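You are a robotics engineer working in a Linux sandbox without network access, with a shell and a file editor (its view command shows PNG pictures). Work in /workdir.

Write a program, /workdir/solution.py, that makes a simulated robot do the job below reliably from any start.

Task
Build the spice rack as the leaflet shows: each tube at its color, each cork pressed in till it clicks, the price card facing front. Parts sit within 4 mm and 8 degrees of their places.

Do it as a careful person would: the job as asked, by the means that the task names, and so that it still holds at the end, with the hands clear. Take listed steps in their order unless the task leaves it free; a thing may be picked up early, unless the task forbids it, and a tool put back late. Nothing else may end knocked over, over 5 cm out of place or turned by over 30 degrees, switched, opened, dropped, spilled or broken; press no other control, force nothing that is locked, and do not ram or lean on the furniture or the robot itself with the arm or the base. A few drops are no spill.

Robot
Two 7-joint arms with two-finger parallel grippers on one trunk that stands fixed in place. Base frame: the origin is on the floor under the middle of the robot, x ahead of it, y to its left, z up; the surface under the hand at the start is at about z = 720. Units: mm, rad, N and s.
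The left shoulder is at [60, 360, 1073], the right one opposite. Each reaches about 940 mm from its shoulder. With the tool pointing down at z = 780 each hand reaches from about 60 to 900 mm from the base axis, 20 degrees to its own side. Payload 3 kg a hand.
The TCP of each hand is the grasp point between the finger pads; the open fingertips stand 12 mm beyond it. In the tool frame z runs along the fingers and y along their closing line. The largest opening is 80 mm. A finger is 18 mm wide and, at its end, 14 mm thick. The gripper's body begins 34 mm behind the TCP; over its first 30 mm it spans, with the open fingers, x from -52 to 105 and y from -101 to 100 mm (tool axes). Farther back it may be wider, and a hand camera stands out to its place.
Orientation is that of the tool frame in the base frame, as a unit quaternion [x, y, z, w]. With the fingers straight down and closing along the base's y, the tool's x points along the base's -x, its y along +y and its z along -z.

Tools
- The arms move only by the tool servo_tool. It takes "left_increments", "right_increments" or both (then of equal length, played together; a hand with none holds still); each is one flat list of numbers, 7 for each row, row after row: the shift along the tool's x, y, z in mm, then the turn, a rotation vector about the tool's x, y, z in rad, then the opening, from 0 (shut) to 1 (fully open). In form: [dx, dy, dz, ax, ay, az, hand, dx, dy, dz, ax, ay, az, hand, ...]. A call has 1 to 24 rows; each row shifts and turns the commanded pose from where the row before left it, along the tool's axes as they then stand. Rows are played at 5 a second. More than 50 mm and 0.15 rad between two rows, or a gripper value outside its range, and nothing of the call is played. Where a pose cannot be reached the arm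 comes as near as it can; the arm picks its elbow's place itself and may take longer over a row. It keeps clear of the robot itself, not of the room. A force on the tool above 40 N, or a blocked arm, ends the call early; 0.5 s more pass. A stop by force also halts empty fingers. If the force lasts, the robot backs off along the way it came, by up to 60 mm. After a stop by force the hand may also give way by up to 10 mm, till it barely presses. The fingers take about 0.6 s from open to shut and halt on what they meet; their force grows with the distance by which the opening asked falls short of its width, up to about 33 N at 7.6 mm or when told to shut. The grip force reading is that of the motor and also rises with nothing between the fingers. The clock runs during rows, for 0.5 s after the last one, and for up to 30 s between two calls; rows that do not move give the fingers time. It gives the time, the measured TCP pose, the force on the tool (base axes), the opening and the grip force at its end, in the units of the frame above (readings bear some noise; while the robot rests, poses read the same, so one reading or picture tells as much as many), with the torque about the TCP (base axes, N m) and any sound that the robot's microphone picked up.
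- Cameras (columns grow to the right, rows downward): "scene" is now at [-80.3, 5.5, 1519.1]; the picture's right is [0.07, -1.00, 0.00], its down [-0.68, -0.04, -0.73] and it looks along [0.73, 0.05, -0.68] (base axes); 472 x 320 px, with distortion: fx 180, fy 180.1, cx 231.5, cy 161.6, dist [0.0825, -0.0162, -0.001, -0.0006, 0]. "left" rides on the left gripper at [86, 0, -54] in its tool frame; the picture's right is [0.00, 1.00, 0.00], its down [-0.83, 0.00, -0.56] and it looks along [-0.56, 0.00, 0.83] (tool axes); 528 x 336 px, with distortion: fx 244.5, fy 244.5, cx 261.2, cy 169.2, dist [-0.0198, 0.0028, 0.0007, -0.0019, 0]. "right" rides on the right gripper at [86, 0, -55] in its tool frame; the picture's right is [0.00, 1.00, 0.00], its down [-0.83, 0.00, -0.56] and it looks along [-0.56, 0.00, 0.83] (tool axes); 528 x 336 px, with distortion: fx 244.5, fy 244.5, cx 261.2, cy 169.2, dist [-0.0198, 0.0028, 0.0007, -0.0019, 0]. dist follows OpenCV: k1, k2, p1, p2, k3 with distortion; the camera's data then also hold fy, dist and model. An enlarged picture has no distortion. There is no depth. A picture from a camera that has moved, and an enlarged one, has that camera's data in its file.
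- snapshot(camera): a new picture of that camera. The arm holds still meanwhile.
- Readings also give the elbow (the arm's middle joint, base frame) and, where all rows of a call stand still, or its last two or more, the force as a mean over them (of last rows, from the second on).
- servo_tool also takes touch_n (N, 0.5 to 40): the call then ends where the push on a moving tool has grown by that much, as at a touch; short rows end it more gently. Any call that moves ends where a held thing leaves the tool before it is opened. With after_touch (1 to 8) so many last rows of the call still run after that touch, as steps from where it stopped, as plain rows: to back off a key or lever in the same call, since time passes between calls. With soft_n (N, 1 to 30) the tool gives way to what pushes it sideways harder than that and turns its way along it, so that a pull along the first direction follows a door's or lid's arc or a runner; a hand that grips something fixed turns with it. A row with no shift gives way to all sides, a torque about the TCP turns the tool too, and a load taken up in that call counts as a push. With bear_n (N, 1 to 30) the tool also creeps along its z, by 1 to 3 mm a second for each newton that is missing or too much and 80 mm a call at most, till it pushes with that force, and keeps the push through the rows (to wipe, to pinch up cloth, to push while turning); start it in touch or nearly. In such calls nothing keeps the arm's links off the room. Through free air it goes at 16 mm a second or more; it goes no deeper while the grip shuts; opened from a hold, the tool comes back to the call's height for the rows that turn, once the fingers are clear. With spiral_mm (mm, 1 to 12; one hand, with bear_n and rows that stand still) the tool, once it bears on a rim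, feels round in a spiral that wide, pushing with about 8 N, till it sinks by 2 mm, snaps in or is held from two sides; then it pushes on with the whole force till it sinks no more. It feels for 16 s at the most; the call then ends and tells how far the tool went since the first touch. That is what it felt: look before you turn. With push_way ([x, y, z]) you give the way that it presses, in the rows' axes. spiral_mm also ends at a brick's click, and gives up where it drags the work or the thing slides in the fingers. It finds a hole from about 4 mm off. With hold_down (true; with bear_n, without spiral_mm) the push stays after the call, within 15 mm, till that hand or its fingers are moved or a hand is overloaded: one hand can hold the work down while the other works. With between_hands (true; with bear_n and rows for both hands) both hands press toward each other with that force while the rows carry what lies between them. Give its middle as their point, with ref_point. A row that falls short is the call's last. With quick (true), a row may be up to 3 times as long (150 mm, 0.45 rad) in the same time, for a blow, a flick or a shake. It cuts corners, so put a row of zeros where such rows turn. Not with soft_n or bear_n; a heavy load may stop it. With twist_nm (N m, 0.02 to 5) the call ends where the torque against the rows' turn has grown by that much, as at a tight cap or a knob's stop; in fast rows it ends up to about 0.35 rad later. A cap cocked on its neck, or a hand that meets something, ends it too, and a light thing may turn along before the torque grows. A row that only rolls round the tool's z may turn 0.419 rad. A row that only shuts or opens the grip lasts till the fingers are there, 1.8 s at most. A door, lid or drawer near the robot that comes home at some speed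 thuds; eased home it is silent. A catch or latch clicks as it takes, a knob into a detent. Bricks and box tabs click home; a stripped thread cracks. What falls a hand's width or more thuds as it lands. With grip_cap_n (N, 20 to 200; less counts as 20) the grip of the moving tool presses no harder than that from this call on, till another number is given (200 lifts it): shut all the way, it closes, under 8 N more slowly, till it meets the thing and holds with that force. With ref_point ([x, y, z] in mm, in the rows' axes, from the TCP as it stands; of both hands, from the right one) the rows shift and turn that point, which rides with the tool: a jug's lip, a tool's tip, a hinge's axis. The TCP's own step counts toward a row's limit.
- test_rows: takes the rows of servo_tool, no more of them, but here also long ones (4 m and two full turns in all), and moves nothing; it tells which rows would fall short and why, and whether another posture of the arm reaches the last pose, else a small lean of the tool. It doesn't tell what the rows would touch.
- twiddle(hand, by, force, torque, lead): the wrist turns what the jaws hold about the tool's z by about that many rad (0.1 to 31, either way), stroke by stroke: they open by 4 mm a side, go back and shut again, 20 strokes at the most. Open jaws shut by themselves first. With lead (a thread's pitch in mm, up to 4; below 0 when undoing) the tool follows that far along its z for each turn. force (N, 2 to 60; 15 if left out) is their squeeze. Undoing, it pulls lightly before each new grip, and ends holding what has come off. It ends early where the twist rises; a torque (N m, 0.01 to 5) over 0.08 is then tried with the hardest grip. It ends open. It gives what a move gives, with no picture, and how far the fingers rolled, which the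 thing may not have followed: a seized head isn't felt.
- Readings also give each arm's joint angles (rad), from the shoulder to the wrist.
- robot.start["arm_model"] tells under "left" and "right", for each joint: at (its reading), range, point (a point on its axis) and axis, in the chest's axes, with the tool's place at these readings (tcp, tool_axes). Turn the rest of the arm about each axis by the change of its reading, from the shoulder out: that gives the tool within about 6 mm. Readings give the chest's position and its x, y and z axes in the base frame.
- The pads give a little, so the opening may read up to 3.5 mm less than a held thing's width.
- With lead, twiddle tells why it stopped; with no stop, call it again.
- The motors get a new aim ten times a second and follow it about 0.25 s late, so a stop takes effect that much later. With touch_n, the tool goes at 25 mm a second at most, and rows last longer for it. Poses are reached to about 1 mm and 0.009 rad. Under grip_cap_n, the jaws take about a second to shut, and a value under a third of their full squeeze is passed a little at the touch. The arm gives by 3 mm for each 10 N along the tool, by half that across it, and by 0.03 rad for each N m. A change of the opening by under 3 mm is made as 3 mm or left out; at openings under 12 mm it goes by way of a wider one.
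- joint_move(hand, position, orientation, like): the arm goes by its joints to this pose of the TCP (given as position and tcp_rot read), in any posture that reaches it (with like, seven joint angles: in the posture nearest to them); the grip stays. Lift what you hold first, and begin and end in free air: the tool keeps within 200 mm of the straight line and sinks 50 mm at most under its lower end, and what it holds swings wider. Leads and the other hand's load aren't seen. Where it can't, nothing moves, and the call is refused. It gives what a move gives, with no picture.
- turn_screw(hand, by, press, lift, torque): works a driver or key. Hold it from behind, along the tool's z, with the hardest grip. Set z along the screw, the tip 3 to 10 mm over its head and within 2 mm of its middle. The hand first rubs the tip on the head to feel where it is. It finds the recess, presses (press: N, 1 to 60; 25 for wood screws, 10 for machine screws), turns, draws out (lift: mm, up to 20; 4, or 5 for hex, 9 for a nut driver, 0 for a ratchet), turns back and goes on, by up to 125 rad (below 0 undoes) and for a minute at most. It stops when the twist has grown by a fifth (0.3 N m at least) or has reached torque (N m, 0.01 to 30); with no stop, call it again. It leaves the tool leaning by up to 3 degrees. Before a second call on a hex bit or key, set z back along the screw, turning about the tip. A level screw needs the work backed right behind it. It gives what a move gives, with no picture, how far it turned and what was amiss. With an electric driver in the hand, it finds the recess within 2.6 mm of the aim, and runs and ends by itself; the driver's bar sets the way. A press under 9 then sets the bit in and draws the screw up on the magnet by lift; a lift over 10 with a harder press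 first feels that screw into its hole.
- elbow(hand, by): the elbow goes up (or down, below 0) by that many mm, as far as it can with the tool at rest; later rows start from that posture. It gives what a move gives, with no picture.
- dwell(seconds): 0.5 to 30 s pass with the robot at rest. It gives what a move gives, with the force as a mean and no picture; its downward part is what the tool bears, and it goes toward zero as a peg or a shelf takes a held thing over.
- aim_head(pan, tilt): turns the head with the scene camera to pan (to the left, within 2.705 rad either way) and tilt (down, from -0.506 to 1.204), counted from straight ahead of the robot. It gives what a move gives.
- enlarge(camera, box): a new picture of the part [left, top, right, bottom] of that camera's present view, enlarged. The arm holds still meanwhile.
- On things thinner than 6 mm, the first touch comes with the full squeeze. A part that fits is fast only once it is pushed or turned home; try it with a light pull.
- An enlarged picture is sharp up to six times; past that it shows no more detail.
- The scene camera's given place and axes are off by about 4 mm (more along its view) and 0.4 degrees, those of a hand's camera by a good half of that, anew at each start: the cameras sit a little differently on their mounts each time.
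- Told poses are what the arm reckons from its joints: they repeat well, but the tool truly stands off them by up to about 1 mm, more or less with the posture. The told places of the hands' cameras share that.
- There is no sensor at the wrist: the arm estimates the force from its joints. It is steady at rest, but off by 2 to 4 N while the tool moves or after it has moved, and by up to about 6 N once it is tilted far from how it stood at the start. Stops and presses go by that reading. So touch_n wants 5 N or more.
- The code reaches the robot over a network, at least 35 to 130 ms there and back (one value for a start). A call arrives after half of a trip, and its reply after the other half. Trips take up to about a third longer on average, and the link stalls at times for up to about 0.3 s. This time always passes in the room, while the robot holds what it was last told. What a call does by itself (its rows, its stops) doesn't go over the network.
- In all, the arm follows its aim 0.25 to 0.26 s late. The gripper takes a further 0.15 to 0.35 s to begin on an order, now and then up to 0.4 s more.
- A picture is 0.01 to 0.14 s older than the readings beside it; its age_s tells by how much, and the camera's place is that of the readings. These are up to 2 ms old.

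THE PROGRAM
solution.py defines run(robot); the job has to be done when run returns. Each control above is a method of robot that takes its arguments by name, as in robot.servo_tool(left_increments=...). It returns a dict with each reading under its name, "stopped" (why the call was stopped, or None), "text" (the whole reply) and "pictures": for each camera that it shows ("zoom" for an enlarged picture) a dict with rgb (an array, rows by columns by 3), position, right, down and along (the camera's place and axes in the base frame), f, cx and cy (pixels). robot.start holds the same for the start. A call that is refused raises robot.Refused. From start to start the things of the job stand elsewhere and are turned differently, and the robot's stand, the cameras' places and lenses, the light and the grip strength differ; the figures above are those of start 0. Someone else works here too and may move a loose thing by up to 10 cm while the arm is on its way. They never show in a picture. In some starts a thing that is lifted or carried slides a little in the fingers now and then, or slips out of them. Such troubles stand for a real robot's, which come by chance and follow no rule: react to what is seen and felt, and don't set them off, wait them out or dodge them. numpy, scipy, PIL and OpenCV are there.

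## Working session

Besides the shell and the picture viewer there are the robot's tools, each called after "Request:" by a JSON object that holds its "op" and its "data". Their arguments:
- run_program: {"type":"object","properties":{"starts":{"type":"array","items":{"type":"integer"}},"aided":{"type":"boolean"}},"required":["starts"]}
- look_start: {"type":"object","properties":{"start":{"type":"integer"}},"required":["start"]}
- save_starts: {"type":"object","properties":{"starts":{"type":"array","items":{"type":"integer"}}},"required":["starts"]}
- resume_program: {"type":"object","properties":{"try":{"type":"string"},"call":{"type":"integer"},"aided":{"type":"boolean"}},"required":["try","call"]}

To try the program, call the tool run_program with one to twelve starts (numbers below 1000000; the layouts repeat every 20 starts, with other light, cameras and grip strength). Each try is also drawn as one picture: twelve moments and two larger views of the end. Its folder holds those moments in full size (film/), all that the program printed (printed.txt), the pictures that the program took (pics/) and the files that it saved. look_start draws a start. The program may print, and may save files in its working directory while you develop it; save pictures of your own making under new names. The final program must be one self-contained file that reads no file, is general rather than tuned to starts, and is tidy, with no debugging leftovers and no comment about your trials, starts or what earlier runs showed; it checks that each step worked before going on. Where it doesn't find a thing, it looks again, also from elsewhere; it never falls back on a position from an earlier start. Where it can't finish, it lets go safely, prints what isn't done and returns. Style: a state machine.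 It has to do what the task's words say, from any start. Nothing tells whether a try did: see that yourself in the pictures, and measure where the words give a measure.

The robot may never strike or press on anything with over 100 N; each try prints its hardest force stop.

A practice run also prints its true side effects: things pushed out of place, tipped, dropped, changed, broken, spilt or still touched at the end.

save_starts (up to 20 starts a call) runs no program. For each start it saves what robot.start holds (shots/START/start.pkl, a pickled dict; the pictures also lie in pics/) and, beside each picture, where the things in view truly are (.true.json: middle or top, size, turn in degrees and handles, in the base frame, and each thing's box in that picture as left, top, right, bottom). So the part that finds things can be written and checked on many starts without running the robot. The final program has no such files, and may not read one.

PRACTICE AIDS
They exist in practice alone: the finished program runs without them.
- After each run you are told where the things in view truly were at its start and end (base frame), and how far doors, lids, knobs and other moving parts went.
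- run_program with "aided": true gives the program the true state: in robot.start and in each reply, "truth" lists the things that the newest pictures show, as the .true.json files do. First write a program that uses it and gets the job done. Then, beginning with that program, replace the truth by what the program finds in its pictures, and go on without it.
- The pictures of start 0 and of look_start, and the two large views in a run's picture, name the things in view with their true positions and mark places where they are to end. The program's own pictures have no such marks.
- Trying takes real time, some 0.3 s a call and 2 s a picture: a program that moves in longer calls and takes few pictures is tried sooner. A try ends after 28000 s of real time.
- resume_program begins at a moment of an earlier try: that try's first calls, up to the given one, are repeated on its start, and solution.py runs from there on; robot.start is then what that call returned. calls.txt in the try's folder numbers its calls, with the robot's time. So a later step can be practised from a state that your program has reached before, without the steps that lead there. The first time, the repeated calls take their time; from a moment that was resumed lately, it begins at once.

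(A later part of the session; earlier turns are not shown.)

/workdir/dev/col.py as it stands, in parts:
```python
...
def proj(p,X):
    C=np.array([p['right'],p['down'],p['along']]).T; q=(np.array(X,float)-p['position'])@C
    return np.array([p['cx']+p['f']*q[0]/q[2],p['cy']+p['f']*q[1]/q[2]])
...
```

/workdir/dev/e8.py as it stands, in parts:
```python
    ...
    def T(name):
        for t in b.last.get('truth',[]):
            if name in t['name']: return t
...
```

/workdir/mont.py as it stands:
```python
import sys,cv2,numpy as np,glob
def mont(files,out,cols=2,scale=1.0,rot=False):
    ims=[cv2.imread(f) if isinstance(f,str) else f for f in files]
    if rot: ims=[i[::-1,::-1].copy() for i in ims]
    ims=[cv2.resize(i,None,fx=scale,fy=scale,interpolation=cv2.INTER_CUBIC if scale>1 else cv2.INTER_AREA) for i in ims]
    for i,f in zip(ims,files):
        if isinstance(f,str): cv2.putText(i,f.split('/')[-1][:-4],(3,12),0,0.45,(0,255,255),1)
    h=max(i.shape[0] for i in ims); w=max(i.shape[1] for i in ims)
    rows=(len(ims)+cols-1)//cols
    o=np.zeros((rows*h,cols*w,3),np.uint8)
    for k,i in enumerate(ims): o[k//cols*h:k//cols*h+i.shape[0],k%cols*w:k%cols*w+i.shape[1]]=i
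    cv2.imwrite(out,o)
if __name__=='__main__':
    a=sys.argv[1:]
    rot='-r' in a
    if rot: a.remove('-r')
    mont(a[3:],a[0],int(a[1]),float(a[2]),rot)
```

```bash
mkdir -p /workdir/src; cd /workdir/src; cat > a_geo.py <<'E'
"""Builds the spice rack in the leaflet's order: ends, rail, tubes, corks, price card.

Every part is found and measured by fitting its outline to the hand cameras' pictures.
While one hand carries a part, the other looks at it from the side, so that a part which
has slid in the fingers is still set in straight.  Lengths are in mm, angles in degrees.
"""
import itertools
from dataclasses import dataclass
from enum import Enum, auto

import cv2
import numpy as np
from numpy.linalg import inv, norm
from scipy.ndimage import map_coordinates
from scipy.optimize import least_squares, linear_sum_assignment
from scipy.spatial.transform import Rotation

X, Y, Z = np.eye(3)


# ---------------------------------------------------------------- poses (4 x 4 matrices)

def frame(position=(0, 0, 0), axes=np.eye(3)):
    pose = np.eye(4)
    pose[:3, :3], pose[:3, 3] = axes, position
    return pose


def turn(axis, degrees=1.0):
    return frame(axes=Rotation.from_rotvec(np.multiply(axis, degrees), degrees=True).as_matrix())


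def moved(pose, step, basis):
    """The pose after a step (shift, then rotation vector) along and about the basis' axes."""
    return basis @ frame(step[:3]) @ turn(step[3:]) @ inv(basis) @ pose


def raised(pose, height):
    return frame(height * Z) @ pose


def place(pose, points):
    return np.asarray(points, float) @ pose[:3, :3].T + pose[:3, 3]


def spot(pose):
    return pose[:3, 3]


def unit(vectors):
    return vectors / np.maximum(norm(vectors, axis=-1, keepdims=True), 1e-9)


def bearing(vector):
    return np.degrees(np.arctan2(vector[1], vector[0]))


def angle_between(a, b):
    return np.degrees(np.arccos(np.clip(a @ b, -1, 1)))


def rotation_vector(pose):
    return Rotation.from_matrix(pose[:3, :3]).as_rotvec(degrees=True)


def wrapped(degrees, period=360):
    return (degrees + period / 2) % period - period / 2


def attitude(heading, pitch):
    """Fingers down, camera toward the heading; a positive pitch lifts the camera's side."""
    return turn(Z, heading) @ turn(Y, -pitch) @ turn(X, 180)


# ---------------------------------------------------------------- shapes
# An outline is an array of rows: point, direction of the edge, and the way out of the
# shape's colour (zero where the edge is no part of the coloured silhouette).

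def line(start, end, outward=(0, 0, 0)):
    start, end = np.asarray(start, float), np.asarray(end, float)
    length = norm(end - start)
    count = int(np.clip(length / 3, 1, 24))
    points = start + np.outer((np.arange(count) + 1) / (count + 1), end - start)
    return np.hstack([points, np.tile([*(end - start) / length, *outward], (count, 1))])


def ring(centre, diameter, count=24):
    angles = np.arange(count) * 2 * np.pi / count
    radial = np.stack([np.cos(angles), np.sin(angles), 0 * angles], axis=1)
    return np.hstack([centre + radial * diameter / 2, np.cross(Z, radial), 0 * radial])


def oblong(centre, depth, width):
    corners = [np.add(centre, (a * depth / 2, b * width / 2, 0))
               for a, b in ((-1, -1), (1, -1), (1, 1), (-1, 1))]
    return np.vstack([line(corners[i - 1], corners[i]) for i in range(4)])


class Box:
    def __init__(self, centre, size):
        self.centre, self.half = np.array(centre, float), np.array(size, float) / 2

    def contains(self, points, margin=0.0):
        return (abs(points - self.centre) < self.half + margin).all(axis=-1)

    def outline(self, eye):
        rows = []
        for along, first, second in ((X, Y, Z), (Y, Z, X), (Z, X, Y)):
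            for a, b in itertools.product((first, -first), (second, -second)):
                middle = self.centre + (a + b) * self.half
                facing = [(eye - middle) @ side > 0 for side in (a, b)]
                if any(facing):
                    outward = 0 * a if all(facing) else b if facing[0] else a
                    rows.append(line(middle - along * self.half, middle + along * self.half, outward))
        return np.vstack(rows) if rows else np.empty((0, 9))


class Cylinder:
    def __init__(self, bottom, top, diameter, clear=False):
        self.centre = Z * (bottom + top) / 2
        self.half = np.array([diameter, diameter, top - bottom]) / 2
        self.clear = clear

    def contains(self, points, margin=0.0):
        offset = points - self.centre
        return ((norm(offset[..., :2], axis=-1) < self.half[0] + margin)
                & (abs(offset[..., 2]) < self.half[2] + margin))

    def outline(self, eye):
        radius, rows = self.half[0], []
        for cap in (Z, -Z):
            middle = self.centre + cap * self.half
            rim = ring(middle, 2 * radius)
            radial = (rim[:, :3] - middle) / radius
            wall_seen = ((eye - rim[:, :3]) * radial).sum(axis=1) > 0
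            cap_seen = (eye - middle) @ cap > 0
            rim[:, 6:] = (radial if cap_seen else cap) * (wall_seen != cap_seen)[:, None]
            rows.append(rim[wall_seen | cap_seen])
        distance = norm(eye[:2])
        if distance > radius:
            for side in (-1, 1):
                radial = turn(Z, bearing(eye) + side * np.degrees(np.arccos(radius / distance)))[:3, 0]
                middle = self.centre + radius * radial
                rows.append(line(middle - Z * self.half, middle + Z * self.half, radial))
        rows = np.vstack(rows)
        rows[:, 6:] *= not self.clear
        return rows


class Shape:
    """Solids, the edges of holes in their top, and core points that show the shape's colour."""

    def __init__(self, solids, marks=(), core=()):
        self.solids, self.marks, self.core = solids, list(marks), np.array(core, float)
        self.low = np.min([s.centre - s.half for s in solids], axis=0)
        self.high = np.max([s.centre + s.half for s in solids], axis=0)
        self.radius = norm(np.maximum(-self.low, self.high))

    def contains(self, points, margin=0.0):
        return np.any([solid.contains(points, margin) for solid in self.solids], axis=0)

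    def hides(self, points, eye):
        rays = unit(eye - points)
        nearest = -(points * rays).sum(axis=1)
        close = (norm(points + nearest[:, None] * rays, axis=1) < self.radius) & (nearest > -self.radius)
        hidden = np.zeros(len(points), bool)
        if close.any():
            steps = np.maximum(nearest[close, None] + np.linspace(-1, 1, 60) * self.radius, 1.0)
            samples = points[close, None] + steps[..., None] * rays[close, None]
            hidden[close] = self.contains(samples, -0.3).any(axis=1)
        return hidden

    def outline(self, eye):
        rows = np.vstack([solid.outline(eye) for solid in self.solids]
                         + [mark for mark in self.marks if eye[2] > mark[0, 2]])
        rows = rows[~self.hides(rows[:, :3], eye)]
        beyond = rows[:, :3] + rows[:, 6:]
        rows[self.contains(beyond, 0.1) | self.hides(beyond, eye), 6:] = 0
        return rows


def hand_shape(gap):
    fingers = [Box((0, side * (gap / 2 + out), z), (19, thick, length))
               for side in (-1, 1) for out, thick, z, length in ((7, 15, 1.5, 22), (20, 14, -22, 26))]
    return Shape(fingers + [Box((0, 0, -47), (38, 204, 26)), Box((0, 0, -90), (62, 204, 60)),
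                            Box((-42, 0, -55), (20, 40, 42))])


HOLES = 34.0 * (3.5 - np.arange(8))
END_SLOTS = (-152.0, 152.0)
ROW, CARD_SLOT = 12.0, -30.0

BASE = Shape([Box((0, 0, 0), (86, 332, 18))],
             [ring((ROW, y, 9), 23.5, 12) for y in HOLES]
             + [oblong((ROW, y, 9), 31.5, 13.3) for y in END_SLOTS] + [oblong((CARD_SLOT, 0, 9), 4.2, 62)],
             [(x, y, 9) for x in (-36, -12, 36) for y in (-158, -100, -50, 50, 100, 158)])
RAIL = Shape([Box((0, 0, 0), (52, 332, 8))],
             [ring((0, y, 4), 23.8, 12) for y in HOLES] + [oblong((0, y, 4), 32, 13.5) for y in END_SLOTS],
             [(x, y, 4) for x in (-20, 20) for y in (-160, -100, -35, 35, 100, 160)])
END = Shape([Box((0, 0, 0), (52, 12, 50)), Box((0, 0, 30.5), (30, 12, 11)), Box((0, 0, -30.5), (30, 12, 11))],
            core=[(x, 0, z) for x in (-21, 0, 21) for z in (0, 21)])
TUBE = Shape([Cylinder(-50, 35, 22), Cylinder(35, 50, 22, clear=True)], [ring(50 * Z, 17.5)],
             [(x, y, 34) for x in (-3, 3) for y in (-3, 3)])
CORK = Shape([Cylinder(-2, 12, 24), Cylinder(-12, -2, 14.5)],
             core=[(x, y, 8) for x in (-6, 6) for y in (-6, 6)])
CARD = Shape([Box((0, 0, 0), (3, 60, 50))], core=[(0, y, z) for y in (-26, 0, 26) for z in (-5, 24.5)])

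# Colours: log(red / green), log(blue / green) and log brightness, all less the green board's.
WOOD, WALNUT, WHITE = (0.58, -0.17, 0.45), (0.66, -0.05, 0.0), (0.34, 0.14, 0.5)
SPICES = {"yellow": (0.66, -1.2, -0.1), "red": (1.3, -0.14, -0.45), "green": (0.0, -0.85, -0.25),
          "cream": (0.37, -0.02, 0.5), "brown": (0.7, -0.06, -0.5), "pink": (0.58, 0.13, 0.5),
          "black": (0.24, 0.15, -0.65), "purple": (0.87, 0.6, -0.3)}


E
cat > b_vis.py <<'E'
# ---------------------------------------------------------------- seeing

@dataclass
class Camera:
    """What has been learnt of one hand's camera: its mounting error and the board's colour in it."""
    correction: np.ndarray
    board: np.ndarray = None


class View:
    """One undistorted picture, with the things that may hide a part in it."""
    DIRECTIONS = 8

    def __init__(self, picture, camera, blockers=()):
        axes = np.array([picture[key] for key in ("right", "down", "along")], float).T
        self.told = frame(picture["position"], Rotation.from_matrix(axes).as_matrix())
        self.camera, self.blockers = camera, list(blockers)
        self.focal, self.centre = picture["f"], np.array([picture["cx"], picture["cy"]], float)
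        rgb = np.asarray(picture["rgb"], np.float32)[..., :3]
        self.size = np.array(rgb.shape[1::-1])
        self.tone = 100 * np.log(cv2.GaussianBlur(rgb, (0, 0), 0.8) + 20)
        red, green, blue = cv2.split(np.log(cv2.GaussianBlur(rgb, (0, 0), 1.0) + 6))
        self.colours = np.dstack([red - green, blue - green, (red + green + blue) / 3])
        self.cache = {}

    @property
    def pose(self):
        return self.told @ self.camera.correction

    def project(self, points):
        local = place(inv(self.pose), points)
        return self.centre + self.focal * local[..., :2] / np.maximum(local[..., 2:], 1.0)

    def pixel_size(self, point):
        return max(place(inv(self.pose), point)[2], 30.0) / self.focal

    def on_plane(self, pixels, height):
        rays = np.column_stack([(pixels - self.centre) / self.focal, np.ones(len(pixels))]) @ self.pose[:3, :3].T
        return spot(self.pose) + rays * (height - spot(self.pose)[2]) / np.minimum(rays[:, 2:], -0.05)

    def sees(self, points):
        pixels = self.project(points)
        seen = ((pixels > 3) & (pixels < self.size - 4)).all(axis=1)
        for shape, pose in self.blockers:
            back = inv(pose)
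            seen[seen] = ~shape.hides(place(back, points[seen]), place(back, spot(self.pose)))
        return seen

    def sample(self, image, pixels, *layer):
        column, row = np.moveaxis(np.clip(np.rint(pixels), 0, self.size - 1).astype(np.intp), -1, 0)
        return image[(row, column, *layer)]

    def board_pixels(self):
        red, blue = self.colours[..., 0], self.colours[..., 1]
        return (red < -0.17) & (blue > -0.38) & (blue < 0.05) & (self.colours[..., 2] > 3.5)

    def colour_at(self, points):
        return np.median(self.sample(self.colours, self.project(points)), axis=0) - self.camera.board

    def likeness(self, colour):
        """Per pixel, 0 to 1: how like the colour it is; with no colour, how unlike the board."""
        if colour not in self.cache:
            hue = np.array(colour or (0, 0))[:2]
            distance = norm(self.colours[..., :2] - self.camera.board[:2] - hue, axis=2)
            like = 1 / (1 + (distance / max(0.15, 0.3 * norm(hue - WHITE[:2]))) ** 4)
            self.cache[colour] = (like if colour else 1 - like).astype(np.float32)
        return self.cache[colour]

    def edge_maps(self, tolerance):
        """Per pixel and direction, 0 to 1: the strength of an edge within so many pixels."""
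        tolerance = int(np.clip(round(tolerance), 0, 10))
        if tolerance not in self.cache:
            blur = 0.5 + 0.2 * tolerance
            tone = cv2.GaussianBlur(self.tone, (0, 0), blur)
            dx, dy = (cv2.Sobel(tone, cv2.CV_32F, *order) * (1 + blur) / 12 for order in ((1, 0), (0, 1)))
            angles = np.arange(self.DIRECTIONS) * np.pi / self.DIRECTIONS
            slopes = np.dstack([norm(dx * np.cos(a) + dy * np.sin(a), axis=2) for a in angles])
            excess = np.maximum(slopes - 2 * np.roll(slopes, self.DIRECTIONS // 2, axis=2) - 1, 0)
            strength = (excess / (excess + 5)).astype(np.float32)
            disc = cv2.getStructuringElement(cv2.MORPH_ELLIPSE, (2 * tolerance + 1,) * 2)
            self.cache[tolerance] = cv2.GaussianBlur(cv2.dilate(strength, disc), (0, 0), blur)
        return self.cache[tolerance]

    def outline(self, shape, pose, floor=-np.inf):
        rows = shape.outline(place(inv(pose), spot(self.pose)))
        points = place(pose, rows[:, :3])
        return rows[self.sees(points) & (points[:, 2] > floor)]

    def trace(self, outline, pose):
        """The outline in the picture: its pixels, their normals, and which way is out (1, -1 or 0)."""
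        pixels = self.project(place(pose, outline[:, :3]))
        along = unit(self.project(place(pose, outline[:, :3] + 0.1 * outline[:, 3:6])) - pixels)
        normals = along[:, ::-1] * (1, -1)
        outward = self.project(place(pose, outline[:, :3] + outline[:, 6:])) - pixels
        return pixels, normals, np.sign(np.round((outward * normals).sum(axis=1), 6))

    def agreement(self, outline, colour, pose, shifts, tolerance):
        """For each shift of the pose, the outline's summed support by edges and colour."""
        _, normals, outward = self.trace(outline, pose)
        pixels = self.project(place(pose, outline[:, :3]) + shifts[:, None])
        scale = self.pixel_size(spot(pose))
        layer = np.rint(np.arctan2(normals[:, 1], normals[:, 0]) * self.DIRECTIONS / np.pi).astype(int)
        edges = self.sample(self.edge_maps(tolerance / scale), pixels, layer % self.DIRECTIONS)
        rim = outward != 0
        across = (normals * outward[:, None])[rim] * max((tolerance + 0.8) / scale, 2)
        like = self.likeness(colour)
        contrast = self.sample(like, pixels[:, rim] - across) - self.sample(like, pixels[:, rim] + across)
        return edges.sum(axis=1) + 0.5 * contrast.sum(axis=1)

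    def edges(self, outline, pose, reach):
        """Outline points with an edge within reach, and for each the plane from the lens through it."""
        pixels, normals, _ = self.trace(outline, pose)
        span = max(reach / self.pixel_size(spot(pose)), 1.5)
        offsets = np.arange(-np.ceil(span) - 1.5, np.ceil(span) + 1.6, 0.5)
        probes = pixels[:, None] + offsets[:, None] * normals[:, None]
        along = normals[:, None, ::-1] * (1, -1)
        profile = np.stack([np.mean([map_coordinates(self.tone[..., channel], (probes + k * along).T[::-1],
                                                     order=1, mode="nearest").T for k in (-1.5, 0, 1.5)], axis=0)
                            for channel in range(3)], axis=-1)
        slope, offsets = norm(profile[:, 2:] - profile[:, :-2], axis=2), offsets[1:-1]
        before, here, after = slope[:, :-2], slope[:, 1:-1], slope[:, 2:]
        peaks = here * (here >= before) * (here > after) / (1 + (offsets[1:-1] / span) ** 2)
        best = np.arange(len(pixels)), peaks.argmax(axis=1)
        bend = np.minimum(before[best] - 2 * here[best] + after[best], -1e-6)
        offset = offsets[1:-1][best[1]] + 0.25 * np.clip((before[best] - after[best]) / bend, -2, 2)
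        found = peaks[best] > 2.5
        pixels = pixels + offset[:, None] * normals
        planes = np.column_stack([normals, -((pixels - self.centre) * normals).sum(axis=1) / self.focal])
        return outline[found, :3], unit(planes[found])

    def misfit(self, pose, points, planes):
        """The distances of the points from their planes, with the far ones counted lightly."""
        scale = max(0.3, 0.5 * self.pixel_size(spot(pose)))
        distance = (place(inv(self.pose) @ pose, points) * planes).sum(axis=1) / scale
        return 0.4 * np.sign(distance) * np.sqrt(np.log1p(distance ** 2))


@dataclass
class Fit:
    pose: np.ndarray
    score: float


class Matcher:
    """Fits one shape of one colour to some views; what lies below the floor is taken as hidden."""

    def __init__(self, shape, colour, views, floor=-np.inf):
        self.shape, self.colour, self.views, self.floor = shape, colour, views, floor

    def outlines(self, pose):
        pairs = [(view, view.outline(self.shape, pose, self.floor)) for view in self.views]
        return [(view, outline) for view, outline in pairs if len(outline) > 8]

    def scores(self, outlines, pose, shifts, tolerance):
        total = sum(view.agreement(outline, self.colour, pose, shifts, tolerance) for view, outline in outlines)
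        return total / (20 + sum(len(outline) for _, outline in outlines)) * np.ones(len(shifts))

    def score(self, pose):
        return self.scores(self.outlines(pose), pose, np.zeros((1, 3)), 0.4)[0]

    def guesses(self, pose, basis, spans, count, grid=2.0):
        """The best few poses of a grid that spans so far along and about the basis' axes."""
        lever = self.shape.radius + norm(spot(pose) - spot(basis))
        steps = [grid] * 3 + [np.degrees(1.3 * grid / lever)] * 3
        ranges = [step * np.arange(-(span // step), span // step + 1) for span, step in zip(spans, steps)]
        shifts = np.array(list(itertools.product(*ranges[:3]))) @ basis[:3, :3].T
        outlines = [(view, rows[::1 + len(rows) // 160]) for view, rows in self.outlines(pose)]
        poses = [moved(pose, (0, 0, 0, *spin), basis) for spin in itertools.product(*ranges[3:])]
        scores = np.array([self.scores(outlines, turned, shifts, grid / 2) for turned in poses])
        corners = np.array([self.shape.low, self.shape.high])
        best = []
        for index in np.argsort(-scores, axis=None)[:300]:
            guess = frame(shifts[index % len(shifts)]) @ poses[index // len(shifts)]
            if all(abs(place(guess, corners) - place(other, corners)).max() > 1.6 * grid for other in best):
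                best.append(guess)
            if len(best) == count:
                break
        return best

    def refine(self, start, basis, slack):
        """Draws the outline onto the edges; slack is how far it may well move along and about each axis."""
        pose, step, slack = start, np.zeros(6), np.array(slack, float)
        for reach in (2.0, 1.2, 0.8):
            seen = [(view, view.edges(outline, pose, reach)) for view, outline in self.outlines(pose)]

            def errors(values):
                trial = moved(start, values * slack, basis)
                return np.concatenate([view.misfit(trial, *edges) for view, edges in seen] + [values])

            step = least_squares(errors, step, method="lm", xtol=1e-3, ftol=1e-3).x
            pose = moved(start, step * slack, basis)
        return Fit(pose, self.score(pose))

    def fit(self, pose, spans, slack, basis=None, count=3, grid=2.0):
        basis = frame(spot(pose)) if basis is None else basis
        fits = [self.refine(guess, basis, slack) for guess in self.guesses(pose, basis, spans, count, grid)]
        return max(fits, key=lambda fit: fit.score)

    def seeds(self, points, rests):
        """Of the shape's rests set at these points, those whose core shows its colour; the best first."""
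        looks = [(view, view.sees(points + np.mean(place(rests[0], self.shape.core), axis=0))) for view in self.views]
        looks_at = sum(seen.astype(float) for _, seen in looks)
        shares = np.array([sum(seen * view.sample(view.likeness(self.colour),
                                                  view.project(points[:, None] + place(rest, self.shape.core))).mean(axis=1)
                               for view, seen in looks) for rest in rests]) / (looks_at + 0.05)
        share, which = shares.max(axis=0), shares.argmax(axis=0)
        seeds = []
        for index in np.argsort(-share)[:np.count_nonzero(share > 0.6)]:
            seed = frame(points[index]) @ rests[which[index]]
            if all(norm(spot(seed) - spot(other)) > 11 for other in seeds):
                seeds.append(seed)
        return seeds


def calibrate(views, base):
    """Solves for the base's pose and the cameras' mounting errors from views of the base."""
    sightings = []
    for view in views:
        fit = Matcher(BASE, WOOD, [view]).fit(base, (10, 10, 0, 0, 0, 1), (5, 5, 3, 0.5, 0.5, 1), count=1)
        if fit.score > 0.3:
            sightings.append((view, view.edges(view.outline(BASE, fit.pose), fit.pose, 0.8)))
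    cameras = list({id(view.camera): view.camera for view, _ in sightings}.values())

    def apply(values):
        for camera, error in zip(cameras, values[6:].reshape(-1, 6)):
            camera.correction = frame(2.0 * error[:3]) @ turn(0.25 * error[3:])
        return moved(base, values[:6] * (10, 10, 10, 0.05, 0.05, 2), frame(spot(base)))

    def errors(values):
        pose = apply(values)
        return np.concatenate([view.misfit(pose, *edges) for view, edges in sightings] + [values])

    return apply(least_squares(errors, np.zeros(6 + 6 * len(cameras)), method="lm").x), len(sightings)


def name_colours(colours):
    """Gives each of the colours a different spice's name."""
    differences = np.array(colours)[:, None] - np.array(list(SPICES.values()))
    differences[..., 2] -= np.median(np.array(colours)[:, 2]) - np.median([c[2] for c in SPICES.values()])
    _, order = linear_sum_assignment(norm(differences * (1, 1, 0.5), axis=2))
    return [list(SPICES)[index] for index in order]


E
cat > ../dev/tv.py <<'E'
import sys,pickle,time
sys.path.insert(0,'/workdir')
exec(open('/workdir/src/a_geo.py').read()+open('/workdir/src/b_vis.py').read())
from mont import mont
np.set_printoptions(precision=2,suppress=True,linewidth=200)
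def draw(view,shape,pose,floor=-np.inf,k=1.5,im=None,col=(255,0,255)):
    if im is None: im=cv2.resize(np.clip(np.exp(view.tone/100)-20,0,255).astype(np.uint8)[...,::-1].copy(),None,fx=k,fy=k,interpolation=cv2.INTER_CUBIC)
    o=view.outline(shape,pose,floor)
    for u,r in zip(view.project(place(pose,o[:,:3])),o):
        cv2.circle(im,tuple(np.round((u+.5)*k-.5).astype(int).tolist()),1,col if r[6:].any() else (255,255,0),-1)
    return im
E
cat > ../dev/t1.py <<'E'
exec(open('/workdir/dev/tv.py').read())
cams={h:Camera(np.eye(4)) for h in ('left','right')}
s=pickle.load(open('/workdir/shots/0/start.pkl','rb'))
for h in cams:
    v=View(s['pictures'][h],cams[h]); cams[h].board=np.median(v.colours[v.board_pixels()],axis=0); print(cams[h].board)
def load(r): 
    S=pickle.load(open(f'/workdir/runs/{r}_start0/shots.pkl','rb'))
    return [View(p,cams[p['hand']],[(hand_shape(p['gap']),frame(*p['pose']))]) for p in S],S
V3,S3=load('003'); V7,S7=load('007'); V9,S9=load('009')
base=frame((812,70,738))
t=time.time()
b,n=calibrate([V3[i] for i in (0,3,5,16)]+[V7[i] for i in (0,1,2,3)],frame((815,66,738)))
print(spot(b),rotation_vector(b),n,time.time()-t)
for h in cams: print(h,spot(cams[h].correction),rotation_vector(cams[h].correction))
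ims=[]
def test(name,shape,col,pose,pairs,V,S,hold):
    views=[V[i] for i in pairs]; tool=frame(*S[pairs[0]]['pose'])
    V[pairs[1]].blockers.append((hand_shape(S[pairs[0]]['gap']),tool))
    tr=[t for t in S[pairs[0]]['truth'] if name in t['name'] and norm(np.array(t['centre'])-spot(pose))<45]
    m=Matcher(shape,col,views); t=time.time()
    f=m.fit(pose,(16,0,20,0,22,0),(5,.7,5,.3,5,.3),tool)
    print(name,spot(f.pose),rotation_vector(f.pose),round(f.score,2),round(time.time()-t,1),[(t['centre'],t['tilt']) for t in tr])
    ims.extend(draw(v,shape,f.pose,k=1) for v in views)
def tcp(S,i): return S[i]['pose'][0]
test('rack end',END,WALNUT,frame(tcp(S7,0)-(-12,0,27)),(0,1),V7,S7,'left')
test('rack end',END,WALNUT,frame(tcp(S7,2)-(0,0,37)),(2,3),V7,S7,'left')
test('rail',RAIL,WOOD,frame(tcp(S7,5)-(0,0,4)),(5,6),V7,S7,'left')
for k,c in enumerate(SPICES): test('tube',TUBE,SPICES[c],frame(tcp(S7,8+3*k)-(-2.1,2.1,44)),(8+3*k,9+3*k),V7,S7,'left')
for k in (1,7,13): test('cork',CORK,WOOD,frame(tcp(S9,k)-(-2.8,-2.8,14)),(k,k+1),V9,S9,'right')
test('card',CARD,WHITE,frame(tcp(S9,21)-(-3,0,16)),(21,22),V9,S9,'right')
mont(ims[:12]+ims[18:20]+ims[22:24]+ims[28:],'/tmp/a.png',3,1)
E
cd ..; python3 dev/t1.py
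```

```text
[-0.42 -0.11  4.58]
[-0.33 -0.19  4.6 ]
[811.41  69.06 738.5 ] [ 0.03  0.01 -0.02] 8 1.5865888595581055
left [ 0.98 -0.04 -1.12] [-0.13  0.04 -0.04]
right [ 1.23 -0.51 -1.68] [-0.24 -0.12 -0.07]
rack end [826.07 -83.42 779.28] [-0.03 15.32  0.13] 0.51 0.4 [([826.0, -83.0, 780.0], 14)]
rack end [822.74 221.06 787.03] [-0.03  1.02  0.03] 0.62 0.5 [([823.0, 222.0, 787.0], 0)]
rail [822.15  69.29 817.22] [-0.16  0.14 -0.13] 0.72 0.7 [([823.0, 71.0, 816.0], 0)]
tube [822.82 187.09 858.24] [-0.47 -0.68 -0.01] 0.44 0.6 [([824.0, 188.0, 862.0], 1)]
tube [823.08 151.98 862.09] [-0.12 -0.44 -0.02] 0.47 0.6 [([824.0, 153.0, 862.0], 0)]
tube [823.75 120.51 861.25] [-1.29 -1.15  0.  ] 0.41 0.6 [([824.0, 121.0, 862.0], 1)]
tube [822.8   85.35 862.59] [ 0.27  0.14 -0.01] 0.53 0.6 [([823.0, 86.0, 862.0], 0)]
tube [822.94  52.22 860.92] [-0.07  0.2  -0.01] 0.36 0.6 [([823.0, 53.0, 861.0], 0)]
tube [822.54  16.72 861.83] [ 0.08 -0.04 -0.02] 0.53 0.6 [([823.0, 18.0, 862.0], 0)]
tube [822.39 -16.51 867.27] [ 0.38  0.25 -0.02] 0.49 0.6 [([823.0, -15.0, 866.0], 0)]
tube [823.21 -50.64 868.36] [-0.09  0.09 -0.02] 0.46 0.6 [([823.0, -50.0, 867.0], 0)]
cork [823.51  86.23 856.21] [-0.63  0.58 -0.01] 0.6 0.4 [([823.0, 88.0, 856.0], 2)]
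cork [826.26  52.24 855.3 ] [-3.17  3.17 -0.02] 0.54 0.4 [([824.0, 87.0, 837.0], 0), ([826.0, 54.0, 855.0], 0)]
cork [823.89  20.35 855.58] [-0.63  0.61 -0.01] 0.6 0.4 [([825.0, 53.0, 838.0], 0), ([824.0, 22.0, 855.0], 0)]
card [782.85  69.12 778.53] [ 0.08 -1.04  0.01] 0.85 0.5 [([783.0, 71.0, 778.0], 1)]
```

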